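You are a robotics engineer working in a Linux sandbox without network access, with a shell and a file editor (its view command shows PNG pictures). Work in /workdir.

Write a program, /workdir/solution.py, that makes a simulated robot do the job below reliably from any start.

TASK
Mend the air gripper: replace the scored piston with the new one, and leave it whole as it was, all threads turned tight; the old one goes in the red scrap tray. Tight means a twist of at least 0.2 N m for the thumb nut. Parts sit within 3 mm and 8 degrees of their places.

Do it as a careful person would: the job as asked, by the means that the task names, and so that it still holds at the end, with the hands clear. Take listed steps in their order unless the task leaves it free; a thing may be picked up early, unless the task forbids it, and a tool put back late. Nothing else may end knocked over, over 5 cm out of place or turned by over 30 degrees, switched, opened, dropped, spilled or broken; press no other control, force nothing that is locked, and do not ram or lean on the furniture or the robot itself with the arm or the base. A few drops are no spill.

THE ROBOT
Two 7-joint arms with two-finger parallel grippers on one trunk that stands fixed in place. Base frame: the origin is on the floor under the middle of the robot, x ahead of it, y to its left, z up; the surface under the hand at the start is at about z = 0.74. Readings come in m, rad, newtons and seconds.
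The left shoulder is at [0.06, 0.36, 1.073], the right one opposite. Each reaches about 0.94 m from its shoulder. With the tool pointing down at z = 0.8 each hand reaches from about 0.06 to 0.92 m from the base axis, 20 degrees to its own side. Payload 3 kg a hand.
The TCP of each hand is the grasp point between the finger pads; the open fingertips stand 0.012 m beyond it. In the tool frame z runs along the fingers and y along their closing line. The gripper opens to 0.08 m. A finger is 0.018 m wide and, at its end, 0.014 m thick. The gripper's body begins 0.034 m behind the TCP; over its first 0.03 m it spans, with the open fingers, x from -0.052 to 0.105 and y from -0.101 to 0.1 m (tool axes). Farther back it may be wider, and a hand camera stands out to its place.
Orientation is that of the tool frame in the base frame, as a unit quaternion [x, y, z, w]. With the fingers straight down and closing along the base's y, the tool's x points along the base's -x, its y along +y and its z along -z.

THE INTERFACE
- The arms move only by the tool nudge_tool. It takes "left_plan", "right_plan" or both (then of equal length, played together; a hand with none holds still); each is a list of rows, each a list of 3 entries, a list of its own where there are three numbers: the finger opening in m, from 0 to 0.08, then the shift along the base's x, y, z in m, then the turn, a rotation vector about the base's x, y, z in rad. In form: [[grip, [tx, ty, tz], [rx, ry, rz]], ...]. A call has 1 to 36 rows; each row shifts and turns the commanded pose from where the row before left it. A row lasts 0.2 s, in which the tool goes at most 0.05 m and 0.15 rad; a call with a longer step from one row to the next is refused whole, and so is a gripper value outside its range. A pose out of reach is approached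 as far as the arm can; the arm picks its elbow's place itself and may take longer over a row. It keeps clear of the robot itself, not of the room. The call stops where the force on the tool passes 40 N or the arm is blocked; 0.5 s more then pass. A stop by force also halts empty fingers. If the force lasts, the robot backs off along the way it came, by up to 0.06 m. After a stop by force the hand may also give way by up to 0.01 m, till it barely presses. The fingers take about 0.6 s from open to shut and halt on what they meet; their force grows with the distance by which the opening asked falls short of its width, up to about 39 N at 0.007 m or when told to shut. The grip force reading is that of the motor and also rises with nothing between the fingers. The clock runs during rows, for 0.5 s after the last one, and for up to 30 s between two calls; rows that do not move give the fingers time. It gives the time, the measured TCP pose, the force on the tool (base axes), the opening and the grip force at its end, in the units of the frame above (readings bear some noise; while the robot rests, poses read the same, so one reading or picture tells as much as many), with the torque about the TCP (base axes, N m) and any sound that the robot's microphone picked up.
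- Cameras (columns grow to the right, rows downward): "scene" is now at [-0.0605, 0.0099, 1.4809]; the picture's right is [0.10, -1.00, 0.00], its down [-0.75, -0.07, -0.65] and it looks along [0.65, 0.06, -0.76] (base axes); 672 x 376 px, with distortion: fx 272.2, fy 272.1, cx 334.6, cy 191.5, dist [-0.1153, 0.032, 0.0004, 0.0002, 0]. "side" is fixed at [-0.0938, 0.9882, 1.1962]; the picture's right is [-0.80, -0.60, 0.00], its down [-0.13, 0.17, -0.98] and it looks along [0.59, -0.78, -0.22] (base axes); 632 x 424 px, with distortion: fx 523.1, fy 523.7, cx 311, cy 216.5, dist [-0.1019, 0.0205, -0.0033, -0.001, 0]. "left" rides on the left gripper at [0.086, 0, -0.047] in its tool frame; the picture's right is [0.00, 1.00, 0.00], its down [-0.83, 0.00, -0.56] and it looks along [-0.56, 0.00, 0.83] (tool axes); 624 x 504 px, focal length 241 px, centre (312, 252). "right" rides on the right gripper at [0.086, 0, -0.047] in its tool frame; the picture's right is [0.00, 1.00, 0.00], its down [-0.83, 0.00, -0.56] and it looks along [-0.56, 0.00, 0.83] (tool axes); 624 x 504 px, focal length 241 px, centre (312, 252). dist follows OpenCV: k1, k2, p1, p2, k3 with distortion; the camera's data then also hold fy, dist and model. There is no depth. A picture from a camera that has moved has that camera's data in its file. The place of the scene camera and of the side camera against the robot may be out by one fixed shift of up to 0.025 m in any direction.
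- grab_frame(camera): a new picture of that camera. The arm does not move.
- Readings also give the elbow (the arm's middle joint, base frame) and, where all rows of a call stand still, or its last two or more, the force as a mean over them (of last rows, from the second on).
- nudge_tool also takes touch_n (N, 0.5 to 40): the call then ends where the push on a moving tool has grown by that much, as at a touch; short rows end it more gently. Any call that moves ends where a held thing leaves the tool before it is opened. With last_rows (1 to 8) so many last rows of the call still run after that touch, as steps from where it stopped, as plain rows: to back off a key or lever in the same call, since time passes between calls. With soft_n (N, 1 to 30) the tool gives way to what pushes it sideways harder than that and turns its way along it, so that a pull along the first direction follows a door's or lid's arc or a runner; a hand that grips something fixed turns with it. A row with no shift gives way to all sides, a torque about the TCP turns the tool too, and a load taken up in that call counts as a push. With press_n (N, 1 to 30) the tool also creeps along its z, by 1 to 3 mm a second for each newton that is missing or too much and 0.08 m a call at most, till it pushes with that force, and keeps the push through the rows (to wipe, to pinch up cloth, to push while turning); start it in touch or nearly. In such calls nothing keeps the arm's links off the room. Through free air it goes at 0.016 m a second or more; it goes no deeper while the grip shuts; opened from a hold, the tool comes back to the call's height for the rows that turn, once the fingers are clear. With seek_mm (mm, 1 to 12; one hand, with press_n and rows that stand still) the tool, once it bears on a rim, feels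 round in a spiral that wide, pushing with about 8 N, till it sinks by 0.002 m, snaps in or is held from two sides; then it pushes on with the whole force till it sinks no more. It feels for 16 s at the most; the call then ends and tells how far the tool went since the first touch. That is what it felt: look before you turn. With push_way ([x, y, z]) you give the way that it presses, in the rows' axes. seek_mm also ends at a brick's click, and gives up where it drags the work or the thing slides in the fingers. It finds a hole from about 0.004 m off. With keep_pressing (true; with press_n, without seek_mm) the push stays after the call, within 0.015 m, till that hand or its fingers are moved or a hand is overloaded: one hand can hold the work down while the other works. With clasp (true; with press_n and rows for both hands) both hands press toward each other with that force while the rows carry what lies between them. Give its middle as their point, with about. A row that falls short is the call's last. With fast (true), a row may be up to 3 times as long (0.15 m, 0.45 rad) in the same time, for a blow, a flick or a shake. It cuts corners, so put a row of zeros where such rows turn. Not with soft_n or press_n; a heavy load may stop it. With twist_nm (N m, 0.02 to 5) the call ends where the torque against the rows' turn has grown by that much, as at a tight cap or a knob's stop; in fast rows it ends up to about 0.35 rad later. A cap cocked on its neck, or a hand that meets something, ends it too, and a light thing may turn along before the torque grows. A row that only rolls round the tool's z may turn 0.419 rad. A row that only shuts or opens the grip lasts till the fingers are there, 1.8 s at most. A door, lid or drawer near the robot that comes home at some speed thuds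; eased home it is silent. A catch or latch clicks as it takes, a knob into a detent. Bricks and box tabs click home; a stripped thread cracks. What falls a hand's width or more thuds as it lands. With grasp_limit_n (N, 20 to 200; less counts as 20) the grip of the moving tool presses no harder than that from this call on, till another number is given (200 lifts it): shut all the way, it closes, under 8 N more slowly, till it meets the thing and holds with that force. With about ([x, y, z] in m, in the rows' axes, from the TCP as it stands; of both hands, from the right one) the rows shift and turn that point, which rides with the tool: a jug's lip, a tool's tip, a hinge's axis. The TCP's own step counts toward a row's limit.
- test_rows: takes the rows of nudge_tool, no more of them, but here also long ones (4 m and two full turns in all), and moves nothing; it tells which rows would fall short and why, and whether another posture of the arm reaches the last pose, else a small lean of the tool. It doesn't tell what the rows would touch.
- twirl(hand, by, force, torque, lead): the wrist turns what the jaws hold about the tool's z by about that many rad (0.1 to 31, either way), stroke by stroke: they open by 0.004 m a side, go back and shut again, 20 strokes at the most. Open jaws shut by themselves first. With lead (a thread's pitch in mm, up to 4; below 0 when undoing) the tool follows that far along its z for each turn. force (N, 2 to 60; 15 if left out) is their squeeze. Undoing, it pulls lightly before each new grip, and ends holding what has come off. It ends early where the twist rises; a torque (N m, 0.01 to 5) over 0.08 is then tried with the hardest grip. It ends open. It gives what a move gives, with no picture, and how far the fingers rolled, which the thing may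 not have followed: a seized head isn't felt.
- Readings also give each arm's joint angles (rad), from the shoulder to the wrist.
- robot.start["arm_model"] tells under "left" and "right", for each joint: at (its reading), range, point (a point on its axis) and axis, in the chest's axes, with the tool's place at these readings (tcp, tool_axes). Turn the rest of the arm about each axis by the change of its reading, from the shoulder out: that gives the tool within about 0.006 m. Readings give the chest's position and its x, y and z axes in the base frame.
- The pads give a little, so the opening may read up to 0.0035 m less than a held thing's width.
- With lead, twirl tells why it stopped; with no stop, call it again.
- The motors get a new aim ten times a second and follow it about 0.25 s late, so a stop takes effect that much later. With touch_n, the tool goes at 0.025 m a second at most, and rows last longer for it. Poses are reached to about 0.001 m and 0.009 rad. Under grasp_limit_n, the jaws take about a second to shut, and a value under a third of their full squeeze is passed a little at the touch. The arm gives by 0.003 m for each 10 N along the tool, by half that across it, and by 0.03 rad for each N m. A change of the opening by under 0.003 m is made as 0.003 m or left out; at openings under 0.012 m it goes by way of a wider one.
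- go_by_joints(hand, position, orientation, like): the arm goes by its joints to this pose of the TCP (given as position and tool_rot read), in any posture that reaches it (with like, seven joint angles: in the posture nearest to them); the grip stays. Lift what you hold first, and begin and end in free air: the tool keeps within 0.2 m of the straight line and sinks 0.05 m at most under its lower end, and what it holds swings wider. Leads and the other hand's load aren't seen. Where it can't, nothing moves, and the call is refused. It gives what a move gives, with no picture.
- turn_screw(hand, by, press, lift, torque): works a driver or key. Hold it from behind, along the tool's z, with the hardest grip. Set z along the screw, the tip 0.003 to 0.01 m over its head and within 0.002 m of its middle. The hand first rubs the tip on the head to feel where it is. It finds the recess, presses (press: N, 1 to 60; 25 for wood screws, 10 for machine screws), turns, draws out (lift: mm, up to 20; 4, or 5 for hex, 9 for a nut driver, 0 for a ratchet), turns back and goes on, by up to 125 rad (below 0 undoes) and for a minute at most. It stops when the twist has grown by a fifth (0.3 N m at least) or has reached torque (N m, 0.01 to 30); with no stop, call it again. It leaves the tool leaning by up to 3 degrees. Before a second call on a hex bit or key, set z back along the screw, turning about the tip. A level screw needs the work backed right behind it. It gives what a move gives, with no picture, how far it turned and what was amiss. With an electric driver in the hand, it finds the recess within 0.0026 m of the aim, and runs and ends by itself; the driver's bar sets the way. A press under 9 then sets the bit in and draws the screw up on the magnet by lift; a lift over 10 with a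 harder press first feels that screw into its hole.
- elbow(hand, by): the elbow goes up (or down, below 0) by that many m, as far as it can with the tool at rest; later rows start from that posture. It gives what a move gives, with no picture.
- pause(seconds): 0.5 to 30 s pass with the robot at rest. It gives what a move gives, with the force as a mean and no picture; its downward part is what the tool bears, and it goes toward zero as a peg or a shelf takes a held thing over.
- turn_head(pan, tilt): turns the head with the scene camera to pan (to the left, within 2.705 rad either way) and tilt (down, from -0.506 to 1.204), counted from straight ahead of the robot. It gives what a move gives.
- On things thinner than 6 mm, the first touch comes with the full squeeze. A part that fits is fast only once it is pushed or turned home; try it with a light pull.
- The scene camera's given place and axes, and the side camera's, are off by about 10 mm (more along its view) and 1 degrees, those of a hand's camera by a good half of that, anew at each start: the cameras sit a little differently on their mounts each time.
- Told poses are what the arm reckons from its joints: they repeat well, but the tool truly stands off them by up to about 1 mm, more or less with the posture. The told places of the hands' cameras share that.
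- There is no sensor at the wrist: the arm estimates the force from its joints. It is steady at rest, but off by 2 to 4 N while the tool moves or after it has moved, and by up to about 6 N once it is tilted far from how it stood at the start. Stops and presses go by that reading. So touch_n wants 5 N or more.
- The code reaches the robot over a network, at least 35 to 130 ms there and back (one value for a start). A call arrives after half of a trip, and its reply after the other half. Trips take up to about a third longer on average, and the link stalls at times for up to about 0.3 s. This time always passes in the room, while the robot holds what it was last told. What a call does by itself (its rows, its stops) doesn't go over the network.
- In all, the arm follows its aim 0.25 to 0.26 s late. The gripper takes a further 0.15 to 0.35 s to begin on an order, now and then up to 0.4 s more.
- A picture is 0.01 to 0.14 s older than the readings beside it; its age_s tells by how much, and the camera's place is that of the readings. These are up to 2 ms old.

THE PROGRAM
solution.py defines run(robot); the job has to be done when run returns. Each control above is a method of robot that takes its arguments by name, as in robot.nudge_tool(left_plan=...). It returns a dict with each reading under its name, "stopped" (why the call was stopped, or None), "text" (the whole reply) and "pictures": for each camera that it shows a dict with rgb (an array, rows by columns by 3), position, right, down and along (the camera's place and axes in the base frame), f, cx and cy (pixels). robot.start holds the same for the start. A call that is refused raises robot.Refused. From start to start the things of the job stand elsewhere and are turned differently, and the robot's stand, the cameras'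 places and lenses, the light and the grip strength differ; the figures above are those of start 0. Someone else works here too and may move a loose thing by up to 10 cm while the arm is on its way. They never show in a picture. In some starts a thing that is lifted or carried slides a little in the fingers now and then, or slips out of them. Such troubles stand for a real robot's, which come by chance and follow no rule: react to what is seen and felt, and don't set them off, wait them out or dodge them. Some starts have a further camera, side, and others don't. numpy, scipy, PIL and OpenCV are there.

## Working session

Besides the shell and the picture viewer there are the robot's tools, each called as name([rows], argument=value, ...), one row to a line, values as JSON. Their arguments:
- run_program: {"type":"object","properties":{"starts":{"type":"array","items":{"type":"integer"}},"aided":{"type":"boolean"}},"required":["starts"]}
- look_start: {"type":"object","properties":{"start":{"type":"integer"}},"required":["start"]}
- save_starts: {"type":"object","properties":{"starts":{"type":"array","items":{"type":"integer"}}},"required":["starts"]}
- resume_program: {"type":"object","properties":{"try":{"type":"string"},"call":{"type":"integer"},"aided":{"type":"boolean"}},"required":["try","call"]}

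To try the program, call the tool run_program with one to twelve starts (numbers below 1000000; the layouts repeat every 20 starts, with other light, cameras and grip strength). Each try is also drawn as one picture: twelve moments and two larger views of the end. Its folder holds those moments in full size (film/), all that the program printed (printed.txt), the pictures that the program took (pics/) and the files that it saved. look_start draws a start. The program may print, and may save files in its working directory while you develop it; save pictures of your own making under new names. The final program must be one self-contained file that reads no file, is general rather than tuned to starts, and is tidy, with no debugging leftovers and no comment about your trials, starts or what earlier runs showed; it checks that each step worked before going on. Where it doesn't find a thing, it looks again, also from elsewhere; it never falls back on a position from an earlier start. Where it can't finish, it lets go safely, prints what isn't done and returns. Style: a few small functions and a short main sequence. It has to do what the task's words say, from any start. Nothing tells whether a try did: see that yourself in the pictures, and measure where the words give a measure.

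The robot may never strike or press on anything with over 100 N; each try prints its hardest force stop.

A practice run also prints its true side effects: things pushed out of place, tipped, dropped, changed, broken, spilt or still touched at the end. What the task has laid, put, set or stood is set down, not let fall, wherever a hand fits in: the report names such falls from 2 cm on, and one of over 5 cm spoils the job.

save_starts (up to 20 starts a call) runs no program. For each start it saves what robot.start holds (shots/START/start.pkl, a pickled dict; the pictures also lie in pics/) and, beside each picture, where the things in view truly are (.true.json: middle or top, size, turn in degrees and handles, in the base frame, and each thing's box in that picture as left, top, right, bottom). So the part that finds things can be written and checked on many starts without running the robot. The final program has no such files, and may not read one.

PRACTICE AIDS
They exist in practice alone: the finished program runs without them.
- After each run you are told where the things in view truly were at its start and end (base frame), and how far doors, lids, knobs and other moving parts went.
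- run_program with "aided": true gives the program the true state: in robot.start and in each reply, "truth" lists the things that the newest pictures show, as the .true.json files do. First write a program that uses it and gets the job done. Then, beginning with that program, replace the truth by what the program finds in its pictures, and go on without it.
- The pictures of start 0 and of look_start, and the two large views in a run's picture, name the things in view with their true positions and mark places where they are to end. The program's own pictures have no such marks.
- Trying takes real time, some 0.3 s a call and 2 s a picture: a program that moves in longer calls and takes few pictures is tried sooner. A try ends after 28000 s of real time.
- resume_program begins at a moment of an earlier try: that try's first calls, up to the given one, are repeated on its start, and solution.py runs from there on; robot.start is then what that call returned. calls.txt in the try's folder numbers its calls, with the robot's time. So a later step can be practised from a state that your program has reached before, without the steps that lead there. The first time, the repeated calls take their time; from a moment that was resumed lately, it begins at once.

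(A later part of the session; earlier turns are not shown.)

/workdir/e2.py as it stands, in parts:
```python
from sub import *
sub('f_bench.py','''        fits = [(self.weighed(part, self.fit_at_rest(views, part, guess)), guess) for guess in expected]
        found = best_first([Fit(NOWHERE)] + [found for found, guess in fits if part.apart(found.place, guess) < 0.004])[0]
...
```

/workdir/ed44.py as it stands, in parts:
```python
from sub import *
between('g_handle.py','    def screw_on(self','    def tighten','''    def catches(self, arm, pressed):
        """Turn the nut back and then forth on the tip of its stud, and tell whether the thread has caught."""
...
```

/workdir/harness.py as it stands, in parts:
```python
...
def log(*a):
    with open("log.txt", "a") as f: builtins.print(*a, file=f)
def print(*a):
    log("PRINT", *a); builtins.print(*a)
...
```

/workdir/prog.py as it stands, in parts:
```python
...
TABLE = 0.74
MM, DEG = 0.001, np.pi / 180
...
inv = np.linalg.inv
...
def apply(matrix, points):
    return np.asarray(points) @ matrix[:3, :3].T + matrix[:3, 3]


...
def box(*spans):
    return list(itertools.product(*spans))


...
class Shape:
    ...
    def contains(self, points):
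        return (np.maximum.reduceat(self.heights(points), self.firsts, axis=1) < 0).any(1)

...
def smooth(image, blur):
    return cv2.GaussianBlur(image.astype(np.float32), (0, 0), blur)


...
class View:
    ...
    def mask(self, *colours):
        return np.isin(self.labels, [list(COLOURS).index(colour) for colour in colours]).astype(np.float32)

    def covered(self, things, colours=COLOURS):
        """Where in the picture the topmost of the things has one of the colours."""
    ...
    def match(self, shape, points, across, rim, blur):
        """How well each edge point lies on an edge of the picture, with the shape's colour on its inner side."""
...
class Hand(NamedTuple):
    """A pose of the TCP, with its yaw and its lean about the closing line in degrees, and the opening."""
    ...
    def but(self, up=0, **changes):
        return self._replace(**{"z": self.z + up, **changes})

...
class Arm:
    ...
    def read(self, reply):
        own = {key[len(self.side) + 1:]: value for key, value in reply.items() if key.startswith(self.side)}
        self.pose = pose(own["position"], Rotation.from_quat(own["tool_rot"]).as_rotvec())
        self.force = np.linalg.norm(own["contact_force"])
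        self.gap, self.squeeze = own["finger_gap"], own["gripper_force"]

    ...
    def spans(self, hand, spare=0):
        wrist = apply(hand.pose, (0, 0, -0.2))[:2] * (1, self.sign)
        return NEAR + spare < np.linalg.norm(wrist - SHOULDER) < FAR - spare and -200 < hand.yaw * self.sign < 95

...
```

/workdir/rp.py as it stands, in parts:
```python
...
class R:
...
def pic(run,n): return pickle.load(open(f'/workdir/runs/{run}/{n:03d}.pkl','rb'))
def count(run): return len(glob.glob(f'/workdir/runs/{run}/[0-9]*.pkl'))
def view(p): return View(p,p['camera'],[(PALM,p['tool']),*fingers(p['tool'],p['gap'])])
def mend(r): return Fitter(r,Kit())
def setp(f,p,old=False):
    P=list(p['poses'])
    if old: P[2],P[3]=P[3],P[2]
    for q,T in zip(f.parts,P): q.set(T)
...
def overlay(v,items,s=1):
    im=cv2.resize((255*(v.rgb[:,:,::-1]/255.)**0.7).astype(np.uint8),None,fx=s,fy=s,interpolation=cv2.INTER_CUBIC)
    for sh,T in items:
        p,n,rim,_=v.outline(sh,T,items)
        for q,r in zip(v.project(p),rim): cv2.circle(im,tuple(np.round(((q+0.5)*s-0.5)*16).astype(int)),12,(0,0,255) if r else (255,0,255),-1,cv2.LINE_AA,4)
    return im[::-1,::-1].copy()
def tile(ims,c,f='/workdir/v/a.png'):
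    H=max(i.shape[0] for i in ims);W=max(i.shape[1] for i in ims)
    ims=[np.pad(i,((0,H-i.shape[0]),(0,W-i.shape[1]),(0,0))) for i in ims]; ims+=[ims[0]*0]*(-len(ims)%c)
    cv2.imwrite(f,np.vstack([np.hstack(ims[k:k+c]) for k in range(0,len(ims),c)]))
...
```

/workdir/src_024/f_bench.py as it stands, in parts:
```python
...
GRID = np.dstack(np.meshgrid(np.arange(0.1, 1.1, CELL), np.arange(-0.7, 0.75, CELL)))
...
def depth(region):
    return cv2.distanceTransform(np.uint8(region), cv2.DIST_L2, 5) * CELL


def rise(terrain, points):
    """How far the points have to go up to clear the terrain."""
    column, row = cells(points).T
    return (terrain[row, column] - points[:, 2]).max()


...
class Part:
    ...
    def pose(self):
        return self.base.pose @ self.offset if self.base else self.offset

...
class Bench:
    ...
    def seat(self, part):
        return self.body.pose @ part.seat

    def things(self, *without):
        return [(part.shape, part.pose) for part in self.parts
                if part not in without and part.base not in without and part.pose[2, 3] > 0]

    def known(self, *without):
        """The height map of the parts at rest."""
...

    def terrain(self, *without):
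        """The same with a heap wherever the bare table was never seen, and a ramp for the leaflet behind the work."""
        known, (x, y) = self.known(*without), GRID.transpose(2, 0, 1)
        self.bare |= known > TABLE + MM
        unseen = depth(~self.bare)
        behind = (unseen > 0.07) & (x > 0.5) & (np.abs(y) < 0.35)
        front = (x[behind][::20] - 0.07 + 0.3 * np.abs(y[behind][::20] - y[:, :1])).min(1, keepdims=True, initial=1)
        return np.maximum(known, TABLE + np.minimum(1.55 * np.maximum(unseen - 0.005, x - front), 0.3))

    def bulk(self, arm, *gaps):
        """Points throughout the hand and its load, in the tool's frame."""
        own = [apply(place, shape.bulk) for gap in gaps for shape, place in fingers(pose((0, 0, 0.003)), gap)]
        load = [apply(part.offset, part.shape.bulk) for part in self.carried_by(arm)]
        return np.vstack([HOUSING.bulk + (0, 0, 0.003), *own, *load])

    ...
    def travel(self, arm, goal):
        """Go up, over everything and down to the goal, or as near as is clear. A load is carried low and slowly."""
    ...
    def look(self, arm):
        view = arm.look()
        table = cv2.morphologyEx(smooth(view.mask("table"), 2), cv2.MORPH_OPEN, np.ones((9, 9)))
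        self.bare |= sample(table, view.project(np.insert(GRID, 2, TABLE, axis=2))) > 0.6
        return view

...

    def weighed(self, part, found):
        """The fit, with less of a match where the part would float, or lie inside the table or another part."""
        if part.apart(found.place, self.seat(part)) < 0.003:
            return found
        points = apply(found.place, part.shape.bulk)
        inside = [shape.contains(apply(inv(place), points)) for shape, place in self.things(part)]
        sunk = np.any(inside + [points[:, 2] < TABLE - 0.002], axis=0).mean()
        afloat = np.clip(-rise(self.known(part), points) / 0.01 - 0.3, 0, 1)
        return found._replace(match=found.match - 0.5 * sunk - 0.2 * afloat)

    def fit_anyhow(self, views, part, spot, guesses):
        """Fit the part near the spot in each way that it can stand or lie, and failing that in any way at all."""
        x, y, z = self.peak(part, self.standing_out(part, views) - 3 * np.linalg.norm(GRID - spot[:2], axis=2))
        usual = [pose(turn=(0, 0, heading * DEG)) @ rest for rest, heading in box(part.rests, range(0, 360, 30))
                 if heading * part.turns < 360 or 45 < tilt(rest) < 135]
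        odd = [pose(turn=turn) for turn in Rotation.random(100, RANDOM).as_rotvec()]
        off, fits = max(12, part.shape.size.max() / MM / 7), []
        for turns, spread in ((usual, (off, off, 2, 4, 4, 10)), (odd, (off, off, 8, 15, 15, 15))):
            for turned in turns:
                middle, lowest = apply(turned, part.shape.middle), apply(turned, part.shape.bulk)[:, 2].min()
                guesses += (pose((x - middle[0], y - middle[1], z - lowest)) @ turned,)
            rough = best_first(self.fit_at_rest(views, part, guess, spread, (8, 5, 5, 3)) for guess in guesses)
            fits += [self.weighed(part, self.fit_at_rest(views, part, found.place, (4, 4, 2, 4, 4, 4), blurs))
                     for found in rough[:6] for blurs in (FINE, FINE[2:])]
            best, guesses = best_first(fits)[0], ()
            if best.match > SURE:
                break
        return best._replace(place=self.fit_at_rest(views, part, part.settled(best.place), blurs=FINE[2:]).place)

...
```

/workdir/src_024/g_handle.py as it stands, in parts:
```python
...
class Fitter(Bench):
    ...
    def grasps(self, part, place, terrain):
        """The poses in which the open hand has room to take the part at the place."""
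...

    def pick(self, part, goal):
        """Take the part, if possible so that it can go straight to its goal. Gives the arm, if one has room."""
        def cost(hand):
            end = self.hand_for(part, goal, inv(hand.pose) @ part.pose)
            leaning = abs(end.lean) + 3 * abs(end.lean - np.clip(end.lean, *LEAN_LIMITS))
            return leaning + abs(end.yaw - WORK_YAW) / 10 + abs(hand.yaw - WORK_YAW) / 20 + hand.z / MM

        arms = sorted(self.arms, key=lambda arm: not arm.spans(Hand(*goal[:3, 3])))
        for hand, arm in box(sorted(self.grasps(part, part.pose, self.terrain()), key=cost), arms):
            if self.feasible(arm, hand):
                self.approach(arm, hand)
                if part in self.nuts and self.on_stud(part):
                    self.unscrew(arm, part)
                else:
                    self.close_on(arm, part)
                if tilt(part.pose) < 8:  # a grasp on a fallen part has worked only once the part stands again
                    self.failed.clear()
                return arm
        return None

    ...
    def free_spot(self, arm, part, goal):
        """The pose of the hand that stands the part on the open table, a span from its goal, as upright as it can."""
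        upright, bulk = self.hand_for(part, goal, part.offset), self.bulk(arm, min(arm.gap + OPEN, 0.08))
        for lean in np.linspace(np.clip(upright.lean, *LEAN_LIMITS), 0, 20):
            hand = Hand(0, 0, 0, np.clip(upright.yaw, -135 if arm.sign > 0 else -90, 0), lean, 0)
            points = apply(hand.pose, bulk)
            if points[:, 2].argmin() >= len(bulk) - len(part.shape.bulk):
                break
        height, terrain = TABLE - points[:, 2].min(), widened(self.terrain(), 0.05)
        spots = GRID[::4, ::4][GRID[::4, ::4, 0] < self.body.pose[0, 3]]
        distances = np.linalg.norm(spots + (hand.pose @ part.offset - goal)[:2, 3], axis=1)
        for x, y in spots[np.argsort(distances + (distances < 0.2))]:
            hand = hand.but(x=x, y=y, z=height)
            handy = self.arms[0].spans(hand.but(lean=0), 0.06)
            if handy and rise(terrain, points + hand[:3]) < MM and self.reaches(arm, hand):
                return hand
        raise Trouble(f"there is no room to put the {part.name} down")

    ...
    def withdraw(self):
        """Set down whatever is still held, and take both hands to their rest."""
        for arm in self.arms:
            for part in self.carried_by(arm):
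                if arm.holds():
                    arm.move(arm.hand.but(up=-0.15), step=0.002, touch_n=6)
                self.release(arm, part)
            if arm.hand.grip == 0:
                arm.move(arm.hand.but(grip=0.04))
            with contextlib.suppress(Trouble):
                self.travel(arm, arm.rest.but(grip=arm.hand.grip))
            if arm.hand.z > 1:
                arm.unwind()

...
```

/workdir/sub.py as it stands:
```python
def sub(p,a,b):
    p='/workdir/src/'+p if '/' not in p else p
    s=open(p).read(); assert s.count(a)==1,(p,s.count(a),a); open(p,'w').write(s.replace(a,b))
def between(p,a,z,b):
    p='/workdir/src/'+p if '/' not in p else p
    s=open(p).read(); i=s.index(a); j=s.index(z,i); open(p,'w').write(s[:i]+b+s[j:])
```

```bash
cd /workdir; F='^    \. \|^   pic\|unwind\|UNWOUND\|^  examine \|^  fit'; grep -v "$F" runs/024_start74/log.txt | awk '/BRING new piston/{p=1} p' | cut -c1-170 | head -90
```

```text
BRING new piston -> air gripper t=888.6 c514 wall=1337
  examined -> True new piston at [667 108 770] h-0 t0 ERR [0.3 -0.6 0.0] true y-148.0 t0
INJECT at row 5 of 7 across
PRINT Trying again: the left hand was stopped on its way, or has lost its load.
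  anyhow 0.51 new piston at [560 157 818] h-20 t26 ERR [-1.5 0.7 1.4] true y-126.0 t27
  examined -> True new piston at [560 157 818] h-20 t26 ERR [-1.5 0.7 1.4] true y-126.0 t27
  STOCK new piston: []
INJECT at row 2 of 9 across
PRINT Trying again: the left hand was stopped on its way, or has lost its load.
  anyhow 0.39 new piston at [563 155 819] h2 t17 ERR [-2.6 0.4 5.0] true y-135.0 t17
  examined -> False new piston at [565 153 837] h-46 t13 ERR [-0.8 -2.1 23.4] true y-135.0 t17
 find new piston
  anyhow 0.26 new piston at [383 99 845] h59 t59 ERR [-182.9 -55.8 30.9] true y-135.0 t17
  examined -> False new piston at [565 153 837] h-46 t13 ERR [-0.8 -2.1 23.4] true y-135.0 t17
PRINT Trying again: the left hand was stopped on its way, or has lost its load.
  anyhow 0.30 new piston at [554 131 828] h-178 t59 ERR [-12.4 -23.7 14.1] true y-135.0 t17
  examined -> False new piston at [565 153 837] h-46 t13 ERR [-0.8 -2.1 23.4] true y-135.0 t17
 find new piston
  anyhow 0.27 new piston at [385 100 843] h45 t51 ERR [-181.4 -54.7 29.0] true y-135.0 t17
  examined -> False new piston at [565 153 837] h-46 t13 ERR [-0.8 -2.1 23.4] true y-135.0 t17
  anyhow 0.46 new piston at [833 -92 768] h177 t167 ERR [267.1 -246.7 -45.7] true y-135.0 t17
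  examined -> True new piston at [833 -92 768] h177 t167 ERR [267.1 -246.7 -45.7] true y-135.0 t17
  examined -> False new piston at [833 -92 768] h177 t167 ERR [267.1 -246.7 -45.7] true y-135.0 t17
 find new piston
  anyhow 0.28 new piston at [385 98 842] h101 t55 ERR [-180.6 -56.7 27.6] true y-135.0 t17
  examined -> False new piston at [833 -92 768] h177 t167 ERR [267.1 -246.7 -45.7] true y-135.0 t17
  anyhow 0.43 new piston at [823 46 764] h-139 t84 ERR [257.3 -109.1 -49.6] true y-135.0 t17
  examined -> True new piston at [823 46 764] h-139 t84 ERR [257.3 -109.1 -49.6] true y-135.0 t17
  STOCK new piston: []
PRINT Trying again: the left hand has met something on its way down.
  examined -> False new piston at [823 46 764] h-139 t84 ERR [257.3 -109.1 -49.6] true y-135.0 t17
 find new piston
  anyhow 0.27 new piston at [389 110 849] h39 t64 ERR [-176.7 -45.2 34.5] true y-135.0 t17
  examined -> False new piston at [823 46 764] h-139 t84 ERR [257.3 -109.1 -49.6] true y-135.0 t17
  anyhow 0.49 new piston at [852 -99 762] h90 t86 ERR [286.4 -254.0 -51.9] true y-135.0 t17
  examined -> True new piston at [852 -99 762] h90 t86 ERR [286.4 -254.0 -51.9] true y-135.0 t17
  examined -> False new piston at [852 -99 762] h90 t86 ERR [286.4 -254.0 -51.9] true y-135.0 t17
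 find new piston
  anyhow 0.28 new piston at [385 101 843] h-165 t48 ERR [-181.4 -53.8 29.2] true y-135.0 t17
  examined -> False new piston at [852 -99 762] h90 t86 ERR [286.4 -254.0 -51.9] true y-135.0 t17
  anyhow 0.44 new piston at [848 -112 755] h175 t100 ERR [282.4 -267.4 -59.4] true y-135.0 t17
  examined -> True new piston at [848 -112 755] h175 t100 ERR [282.4 -267.4 -59.4] true y-135.0 t17
  STOCK new piston: []
  MAKE_ROOM new piston: []
PRINT Trying again: the right hand has met something on its way down.
  examined -> False new piston at [848 -112 755] h175 t100 ERR [282.4 -267.4 -59.4] true y-135.0 t17
 find new piston
  anyhow 0.26 new piston at [384 100 844] h58 t59 ERR [-182.2 -55.4 30.4] true y-135.0 t17
  examined -> False new piston at [848 -112 755] h175 t100 ERR [282.4 -267.4 -59.4] true y-135.0 t17
  anyhow 0.24 new piston at [292 -156 799] h-171 t61 ERR [-273.9 -310.7 -15.2] true y-135.0 t17
  examined -> False new piston at [848 -112 755] h175 t100 ERR [282.4 -267.4 -59.4] true y-135.0 t17
  anyhow 0.24 new piston at [521 -179 762] h96 t81 ERR [-44.9 -334.0 -52.0] true y-135.0 t17
  examined -> False new piston at [848 -112 755] h175 t100 ERR [282.4 -267.4 -59.4] true y-135.0 t17
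  anyhow 0.21 new piston at [378 135 769] h-44 t13 ERR [-188.4 -19.9 -44.8] true y-135.0 t17
  examined -> False new piston at [848 -112 755] h175 t100 ERR [282.4 -267.4 -59.4] true y-135.0 t17
  anyhow 0.27 new piston at [621 -261 754] h54 t117 ERR [54.9 -416.4 -59.9] true y-135.0 t17
  examined -> False new piston at [848 -112 755] h175 t100 ERR [282.4 -267.4 -59.4] true y-135.0 t17
  anyhow 0.44 new piston at [854 122 762] h92 t86 ERR [287.8 -32.7 -51.8] true y-135.0 t17
  examined -> True new piston at [854 122 762] h92 t86 ERR [287.8 -32.7 -51.8] true y-135.0 t17
  examined -> False new piston at [854 122 762] h92 t86 ERR [287.8 -32.7 -51.8] true y-135.0 t17
 find new piston
  anyhow 0.27 new piston at [385 102 844] h100 t45 ERR [-181.5 -52.9 29.5] true y-135.0 t17
  examined -> False new piston at [854 122 762] h92 t86 ERR [287.8 -32.7 -51.8] true y-135.0 t17
  anyhow 0.13 new piston at [298 -58 768] h68 t142 ERR [-267.9 -213.4 -46.5] true y-135.0 t17
  examined -> False new piston at [854 122 762] h92 t86 ERR [287.8 -32.7 -51.8] true y-135.0 t17
  anyhow 0.27 new piston at [511 -225 798] h8 t122 ERR [-54.8 -379.9 -16.2] true y-135.0 t17
  examined -> False new piston at [854 122 762] h92 t86 ERR [287.8 -32.7 -51.8] true y-135.0 t17
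  anyhow 0.21 new piston at [378 136 768] h-74 t13 ERR [-188.2 -18.9 -45.7] true y-135.0 t17
  examined -> False new piston at [854 122 762] h92 t86 ERR [287.8 -32.7 -51.8] true y-135.0 t17
  anyhow 0.19 new piston at [292 -92 771] h-95 t29 ERR [-273.9 -246.5 -42.8] true y-135.0 t17
  examined -> False new piston at [854 122 762] h92 t86 ERR [287.8 -32.7 -51.8] true y-135.0 t17
  anyhow 0.32 new piston at [524 -179 765] h91 t59 ERR [-41.8 -334.0 -49.4] true y-135.0 t17
  examined -> False new piston at [854 122 762] h92 t86 ERR [287.8 -32.7 -51.8] true y-135.0 t17
   test_rows: left hand would fall short: row 2 (row 2: the arm is stretched; short by 0.016 m and 0.0 rad; no clear posture reaches the last pose from here; it does with
  anyhow 0.20 new piston at [363 3 791] h8 t63 ERR [-202.9 -151.8 -23.0] true y-135.0 t17
  examined -> False new piston at [854 122 762] h92 t86 ERR [287.8 -32.7 -51.8] true y-135.0 t17
  anyhow 0.29 new piston at [524 -179 765] h91 t60 ERR [-42.1 -334.5 -48.6] true y-135.0 t17
  examined -> False new piston at [854 122 762] h92 t86 ERR [287.8 -32.7 -51.8] true y-135.0 t17
  anyhow 0.25 new piston at [292 -145 766] h-176 t102 ERR [-273.6 -300.5 -47.5] true y-135.0 t17
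  examined -> False new piston at [854 122 762] h92 t86 ERR [287.8 -32.7 -51.8] true y-135.0 t17
PRINT Trying again: the new piston cannot be found.
  examined -> False new piston at [854 122 762] h92 t86 ERR [287.8 -32.7 -51.8] true y-135.0 t17
 find new piston
  anyhow 0.26 new piston at [383 100 846] h62 t59 ERR [-182.6 -55.1 31.7] true y-135.0 t17
  examined -> False new piston at [854 122 762] h92 t86 ERR [287.8 -32.7 -51.8] true y-135.0 t17
  anyhow 0.24 new piston at [294 -154 800] h-179 t59 ERR [-271.5 -309.2 -14.2] true y-135.0 t17
  examined -> False new piston at [854 122 762] h92 t86 ERR [287.8 -32.7 -51.8] true y-135.0 t17
  anyhow 0.21 new piston at [593 -243 772] h-118 t54 ERR [26.7 -398.3 -42.3] true y-135.0 t17
  examined -> False new piston at [854 122 762] h92 t86 ERR [287.8 -32.7 -51.8] true y-135.0 t17
  anyhow 0.20 new piston at [378 133 767] h-17 t13 ERR [-188.3 -22.0 -47.3] true y-135.0 t17
```

```bash
cd /workdir; cat > e3.py <<'E'
from sub import *
between('f_bench.py','    def terrain(self, *without):','    def bulk(self','''    def unknown(self):
        """A height map with a heap wherever the table was never seen, and a ramp for the leaflet behind the work."""
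        self.bare |= self.known() > TABLE + MM
        unseen, (x, y) = depth(~self.bare), GRID.transpose(2, 0, 1)
        behind = (unseen > 0.07) & (x > 0.5) & (np.abs(y) < 0.35)
        front = (x[behind][::20] - 0.07 + 0.3 * np.abs(y[behind][::20] - y[:, :1])).min(1, keepdims=True, initial=1)
        return TABLE + np.minimum(1.55 * np.maximum(unseen - 0.005, x - front), 0.3)

    def terrain(self, *without):
        return np.maximum(self.known(*without), self.unknown())

''')
between('f_bench.py','    def weighed(self','    def fit_anyhow','''    def weighed(self, part, found):
        """The fit, with less of a match where the part would float, or lie inside something other than its seat."""
        points, shape = apply(found.place, part.shape.bulk), part.shape
        seated = (np.abs(apply(inv(self.seat(part)), points) - shape.middle) < shape.size / 2 + 0.003).all(1)
        inside = [other.contains(apply(inv(place), points)) & ~seated for other, place in self.things(part)]
        sunk = np.any(inside + [points[:, 2] < TABLE - 0.002], axis=0).mean()
        afloat = np.clip(-rise(self.known(part), points) / 0.01 - 0.3, 0, 1)
        buried = rise(self.unknown(), points) > shape.size.max()
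        return found._replace(match=found.match - 0.5 * sunk - 0.2 * afloat - 0.2 * buried)

''')
sub('g_handle.py','''        arms = sorted(self.arms, key=lambda arm: not arm.spans(Hand(*goal[:3, 3])))
        for hand, arm in box(sorted(self.grasps(part, part.pose, self.terrain()), key=cost), arms):
''','''        for hand, arm in box(sorted(self.grasps(part, part.pose, self.terrain()), key=cost), self.arms_for(goal)):
''')
sub('g_handle.py','''    def pick(self, part, goal):
''','''    def arms_for(self, goal):
        """Both arms, first the one that is to work at the goal."""
        return sorted(self.arms, key=lambda arm: not arm.spans(Hand(*goal[:3, 3])))

    def pick(self, part, goal):
''')
sub('g_handle.py','''            handy = self.arms[0].spans(hand.but(lean=0), 0.06)
''','''            handy = self.arms_for(goal)[0].spans(Hand(x, y, height), 0.06)
''')
sub('g_handle.py','''                self.travel(arm, arm.rest.but(grip=arm.hand.grip))
            if arm.hand.z > 1:
''','''                self.travel(arm, arm.hand.but(z=arm.rest.z))
                self.travel(arm, arm.rest.but(grip=arm.hand.grip))
            if arm.hand.z > 0.95:
''')
E
python3 e3.py; python3 build.py harness.py; cat > t36.py <<'E'
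# how deep accepted fits lie under the map of the unknown
import sys,re
from rp import *
from multiprocessing import Pool
cv2.setNumThreads(1)
def job(run):
    f=mend(R(0)); res=[]; L=open(f'runs/{run}/log.txt').read().split('\n'); n=0; N=min(count(run),int(sys.argv[1]))
    for l in L:
        if l.startswith('   pic'):
            n=int(l.split()[1])
            if n>=N: break
            p=pic(run,n); v=view(p); f.arms[0].look=lambda:v; setp(f,p); f.look(f.arms[0]); f.terrain()
        m=re.match(r'  examined -> True (.*) at \[(\S+) (\S+) (\S+)\].*ERR \[(\S+) (\S+) (\S+)\]',l)
        if m:
            q=pic(run,n+1); c=np.array([float(m[i]) for i in (2,3,4)])/1000
            part,T=min(((a,T) for a,T in zip(f.parts,q['poses']) if a.name==m[1]),key=lambda a:np.linalg.norm(apply(a[1],a[0].shape.middle)[:2]-c[:2]))
            r=rise(f.unknown(),apply(T,part.shape.bulk))/part.shape.size.max(); e=np.linalg.norm([float(m[i]) for i in (5,6)])
            if r>0.45 or e>20: res.append(f'{run} {n} {m[1]} r={r:.2f} e={e:.0f}')
    return res
with Pool(2) as P:
    for r in P.imap(job,sys.argv[2:]): r and print('\n'.join(r),flush=True)
E
timeout 500 python3 t36.py 14 $(cd runs; ls -d 024_* 022_* 020_*) | grep -v 'air gripper\|tray r=0.[0-6]'
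```

```text
1026 lines; longest 119
022_start63 7 scrap tray r=1.23 e=0
022_start70 7 scrap tray r=1.24 e=0
```

```bash
cd /workdir; timeout 500 python3 t36.py 400 024_start74 022_start68 024_start78 024_start91 | cut -c1-100 | head -60
```

```text
024_start74 7 scrap tray r=0.61 e=0
024_start74 89 new piston r=-0.10 e=364
024_start74 96 new piston r=-0.15 e=279
024_start74 103 new piston r=-0.13 e=383
024_start74 110 new piston r=-0.04 e=389
024_start74 128 new piston r=0.21 e=290
024_start74 188 new piston r=-0.15 e=361
024_start74 321 new piston r=0.25 e=294
024_start74 337 new piston r=-0.09 e=289
024_start74 346 new piston r=-0.15 e=365
022_start68 7 scrap tray r=0.66 e=0
022_start68 176 new piston r=1.10 e=192
022_start68 178 new piston r=0.63 e=183
022_start68 180 new piston r=0.42 e=182
022_start68 182 new piston r=0.40 e=182
022_start68 184 new piston r=0.37 e=182
022_start68 186 new piston r=0.41 e=178
022_start68 188 new piston r=0.50 e=179
022_start68 190 new piston r=0.47 e=179
022_start68 192 new piston r=0.49 e=182
024_start78 7 scrap tray r=0.64 e=0
024_start91 7 scrap tray r=0.66 e=0
```

```bash
cd /workdir; cat > t37.py <<'E'
from rp import *
run='024_start74'; f=mend(R(0)); ims=[]
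for n in (89,96,103,128):
    p=pic(run,n); setp(f,pic(run,n+1)); part=f.parts[2]
    for k in (n-1,n): ims.append(overlay(view(pic(run,k)),[(part.shape,part.pose)],1))
tile(ims,4)
E
timeout 200 python3 t37.py
```

```text
(no output)
```

View /workdir/v/a.png

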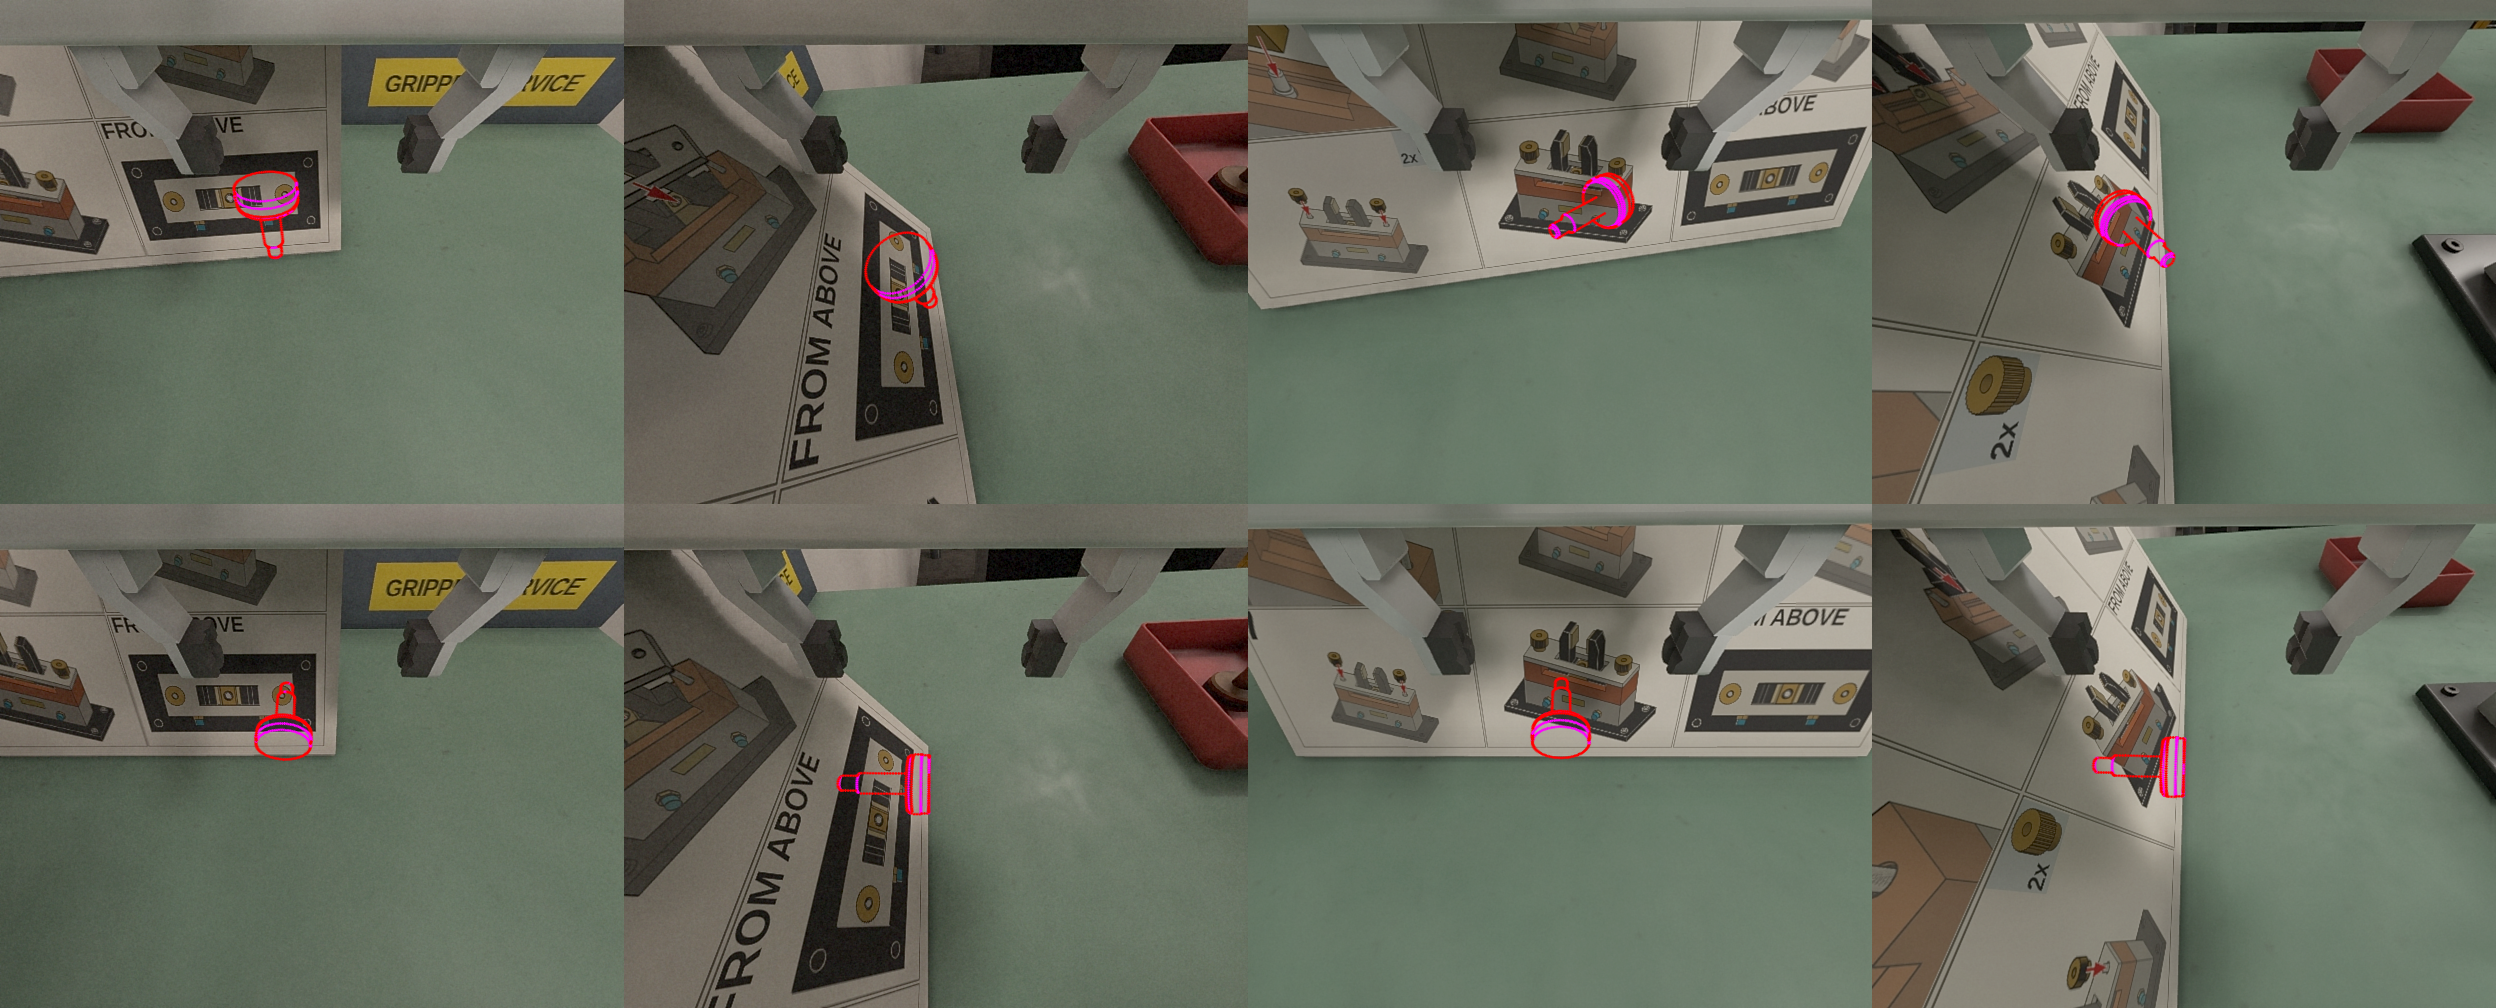

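```bash
cd /workdir; cat > t38.py <<'E'
from rp import *
run='024_start74'; f=mend(R(0)); ims=[]; zone=(GRID[...,0]>0.83)&(GRID[...,0]<0.95)&(abs(GRID[...,1]-0.05)<0.12); last=0; V=[]
for n in range(1,92):
    p=pic(run,n); v=view(p); f.arms[0].look=lambda:v; setp(f,p); f.look(f.arms[0]); f.terrain()
    now=f.bare[zone].mean()
    if now>last+0.03: print(n,now); V.append(v)
    last=now
    if n in (3,9,60,91): ims.append(cv2.cvtColor(np.uint8(np.clip((f.terrain()-TABLE)*600,0,180)+70*(~f.bare)).T[::-1,::-1].copy(),cv2.COLOR_GRAY2BGR))
for v in V[:2]:
    ims+=[overlay(v,[]),cv2.cvtColor(np.uint8(v.mask('table')*255)[::-1,::-1].copy(),cv2.COLOR_GRAY2BGR)]
tile(ims,4)
E
timeout 200 python3 t38.py
```

```text
14 0.2677951388888889
43 0.4615885416666667
```

View /workdir/v/a.png

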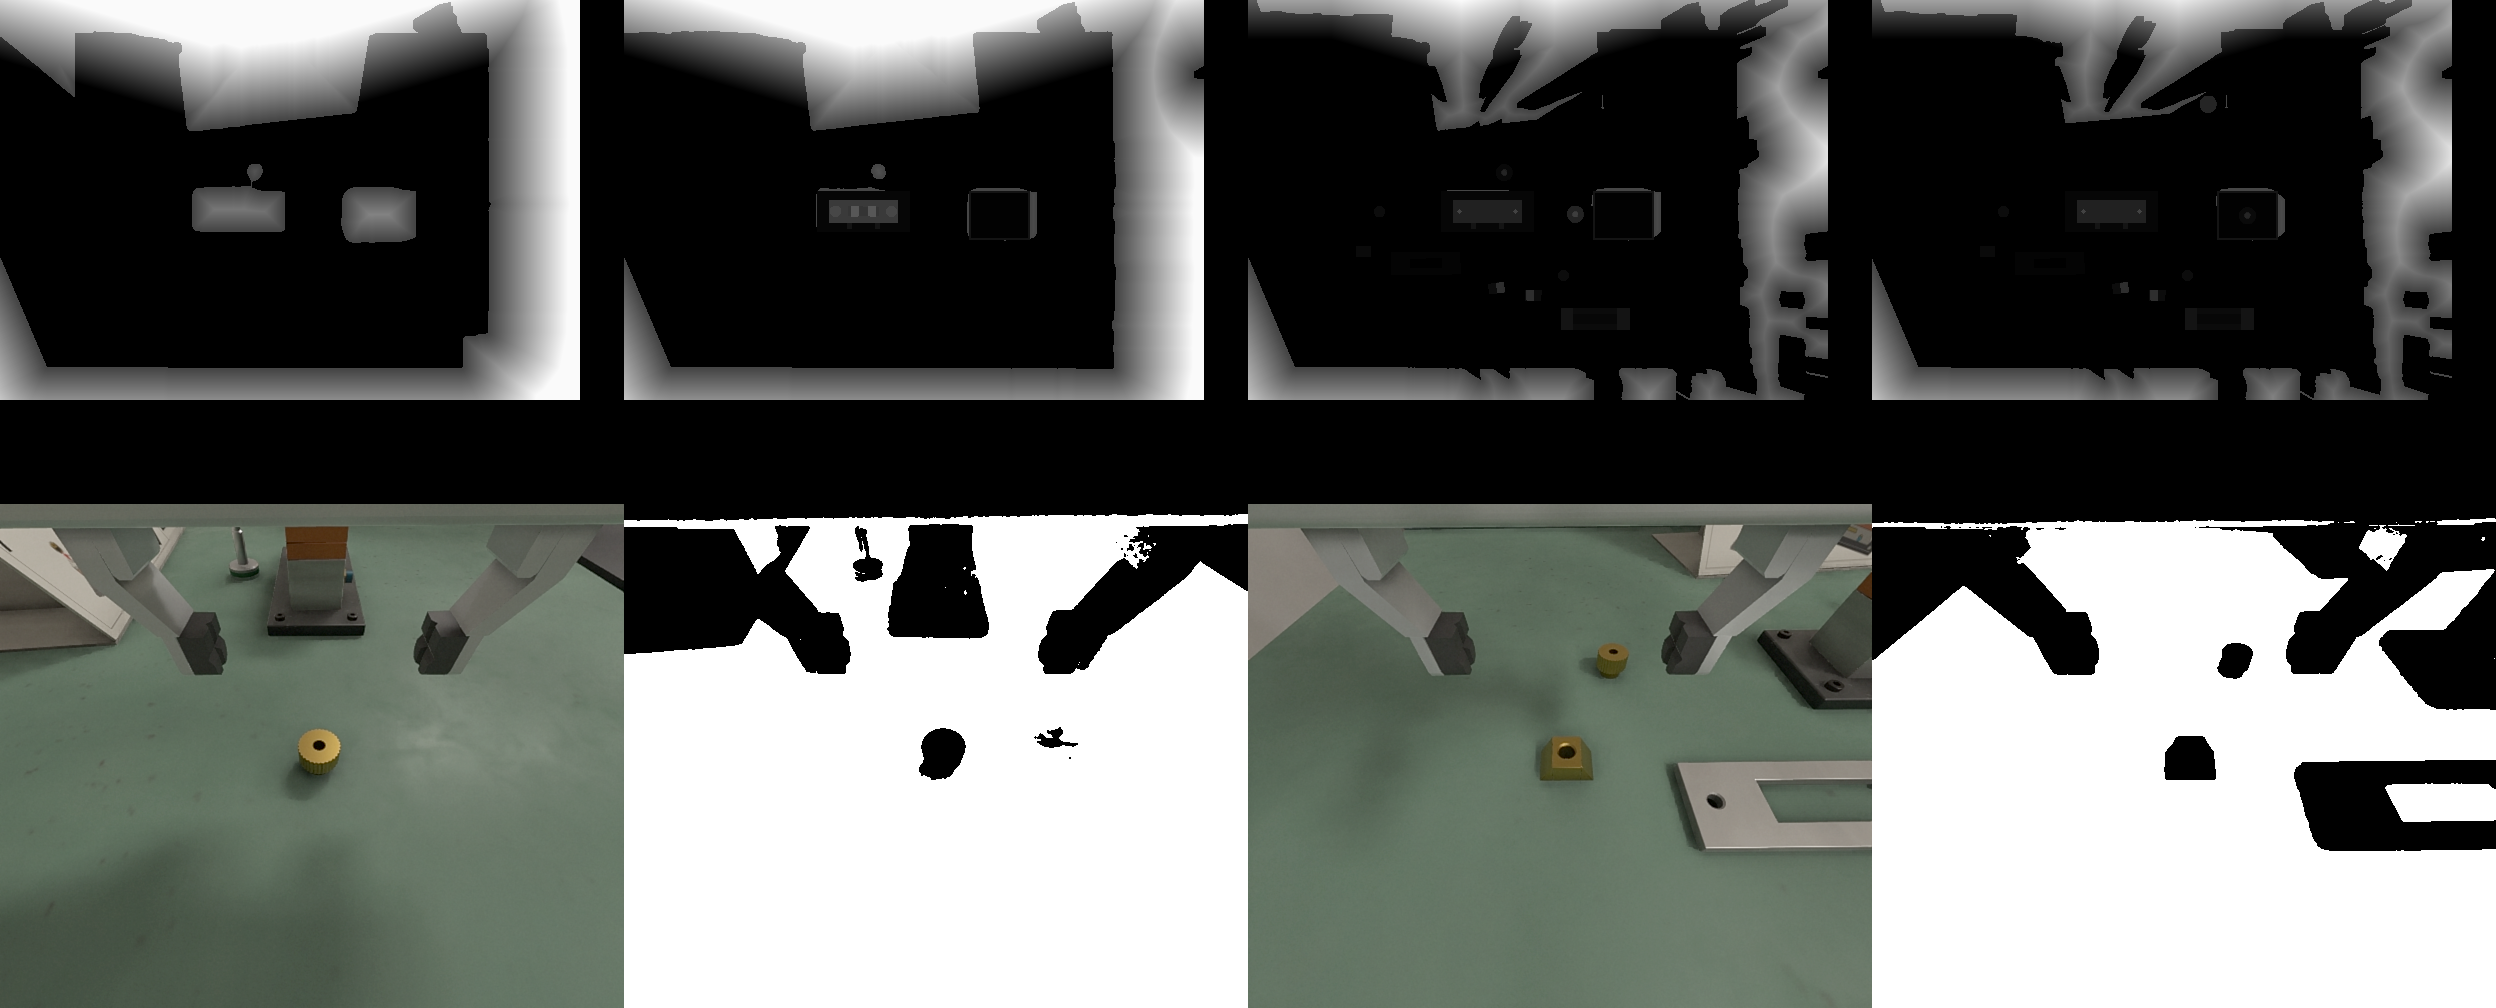

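```bash
cd /workdir; cat > e4.py <<'E'
from sub import *
sub('f_bench.py','''        table = cv2.morphologyEx(smooth(view.mask("table"), 2), cv2.MORPH_OPEN, np.ones((9, 9)))
''','''        table = smooth(view.mask("table"), 2) * (1 - view.covered(view.things))
        table = cv2.morphologyEx(table, cv2.MORPH_OPEN, np.ones((9, 9)))
''')
E
python3 e4.py; python3 build.py harness.py; cat > t39.py <<'E'
# maps and room for grasps at the time of the new piston
import sys,re
from rp import *
from multiprocessing import Pool
cv2.setNumThreads(1)
def job(run):
    f=mend(R(0)); L=open(f'runs/{run}/log.txt').read().split('\n'); n=0; first=None; out=run
    for l in L:
        if l.startswith('BRING new piston'): break
        if l.startswith('BRING') and first is None:
            first=f.terrain(); setp(f,pic(run,n+1))
            out+=' first: '+' '.join(str(sum(f.arms[0].spans(h) and h.lean==0 for h in f.grasps(q,q.pose,f.terrain()))) for q in f.parts[2:3]+f.parts[9:])
        if l.startswith('   pic'):
            n=int(l.split()[1]); p=pic(run,n); v=view(p); f.arms[0].look=lambda:v; setp(f,p); f.look(f.arms[0]); f.terrain()
    q=f.parts[2]; G=list(f.grasps(q,q.pose,f.terrain()))
    out+=f' new at {q.pose[:2,3]} upright {sum(f.arms[0].spans(h) and h.lean==0 for h in G)} all {len(G)}'
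    im=cv2.cvtColor(np.uint8(np.clip((f.terrain()-TABLE)*600,0,180)+70*(~f.bare)).T[::-1,::-1].copy(),cv2.COLOR_GRAY2BGR)
    cv2.putText(im,run,(10,390),0,0.8,(0,255,255),2)
    return out,cv2.resize(im,None,fx=0.6,fy=0.6,interpolation=cv2.INTER_AREA)
with Pool(2) as P: res=P.map(job,sys.argv[1:],1)
print('\n'.join(r[0] for r in res)); tile([r[1] for r in res],6)
E
timeout 570 python3 t39.py $(cd runs; ls -d 024_* 022_* )
```

```text
1027 lines; longest 119
022_start61 first: 6 11 11 new at [0.61 0.26] upright 7 all 27
022_start62 first: 11 11 11 new at [0.57 0.04] upright 16 all 100
022_start63 first: 18 11 11 new at [0.44 0.13] upright 20 all 152
022_start64 first: 20 11 11 new at [0.57 0.43] upright 20 all 131
022_start65 first: 11 11 11 new at [0.54 0.14] upright 17 all 82
022_start66 first: 20 11 11 new at [0.44 0.03] upright 20 all 152
022_start67 first: 20 11 11 new at [0.47 0.2 ] upright 20 all 154
022_start68 first: 0 11 11 new at [0.31 0.25] upright 0 all 168
022_start69 first: 20 11 11 new at [0.41 0.08] upright 20 all 102
022_start70 first: 20 11 11 new at [0.57 0.38] upright 20 all 168
022_start71 first: 10 11 11 new at [0.51 0.19] upright 12 all 51
022_start72 first: 8 11 11 new at [0.62 0.26] upright 11 all 92
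024_start73 first: 8 11 11 new at [0.54 0.22] upright 13 all 54
024_start74 first: 3 11 11 new at [0.67 0.11] upright 12 all 95
024_start75 first: 20 11 11 new at [0.43 0.06] upright 20 all 162
024_start76 first: 20 11 11 new at [0.56 0.37] upright 20 all 136
024_start77 first: 20 11 11 new at [0.39 0.07] upright 20 all 168
024_start78 first: 20 11 11 new at [0.55 0.3 ] upright 20 all 168
024_start79 first: 10 11 11 new at [0.63 0.2 ] upright 14 all 105
024_start80 first: 3 11 11 new at [0.65 0.16] upright 12 all 84
024_start81 first: 6 11 11 new at [0.61 0.26] upright 14 all 55
024_start87 first: 20 11 11 new at [0.47 0.2 ] upright 20 all 168
024_start88 first: 0 11 11 new at [0.31 0.25] upright 0 all 167
024_start91 first: 10 11 11 new at [0.51 0.19] upright 16 all 76
```

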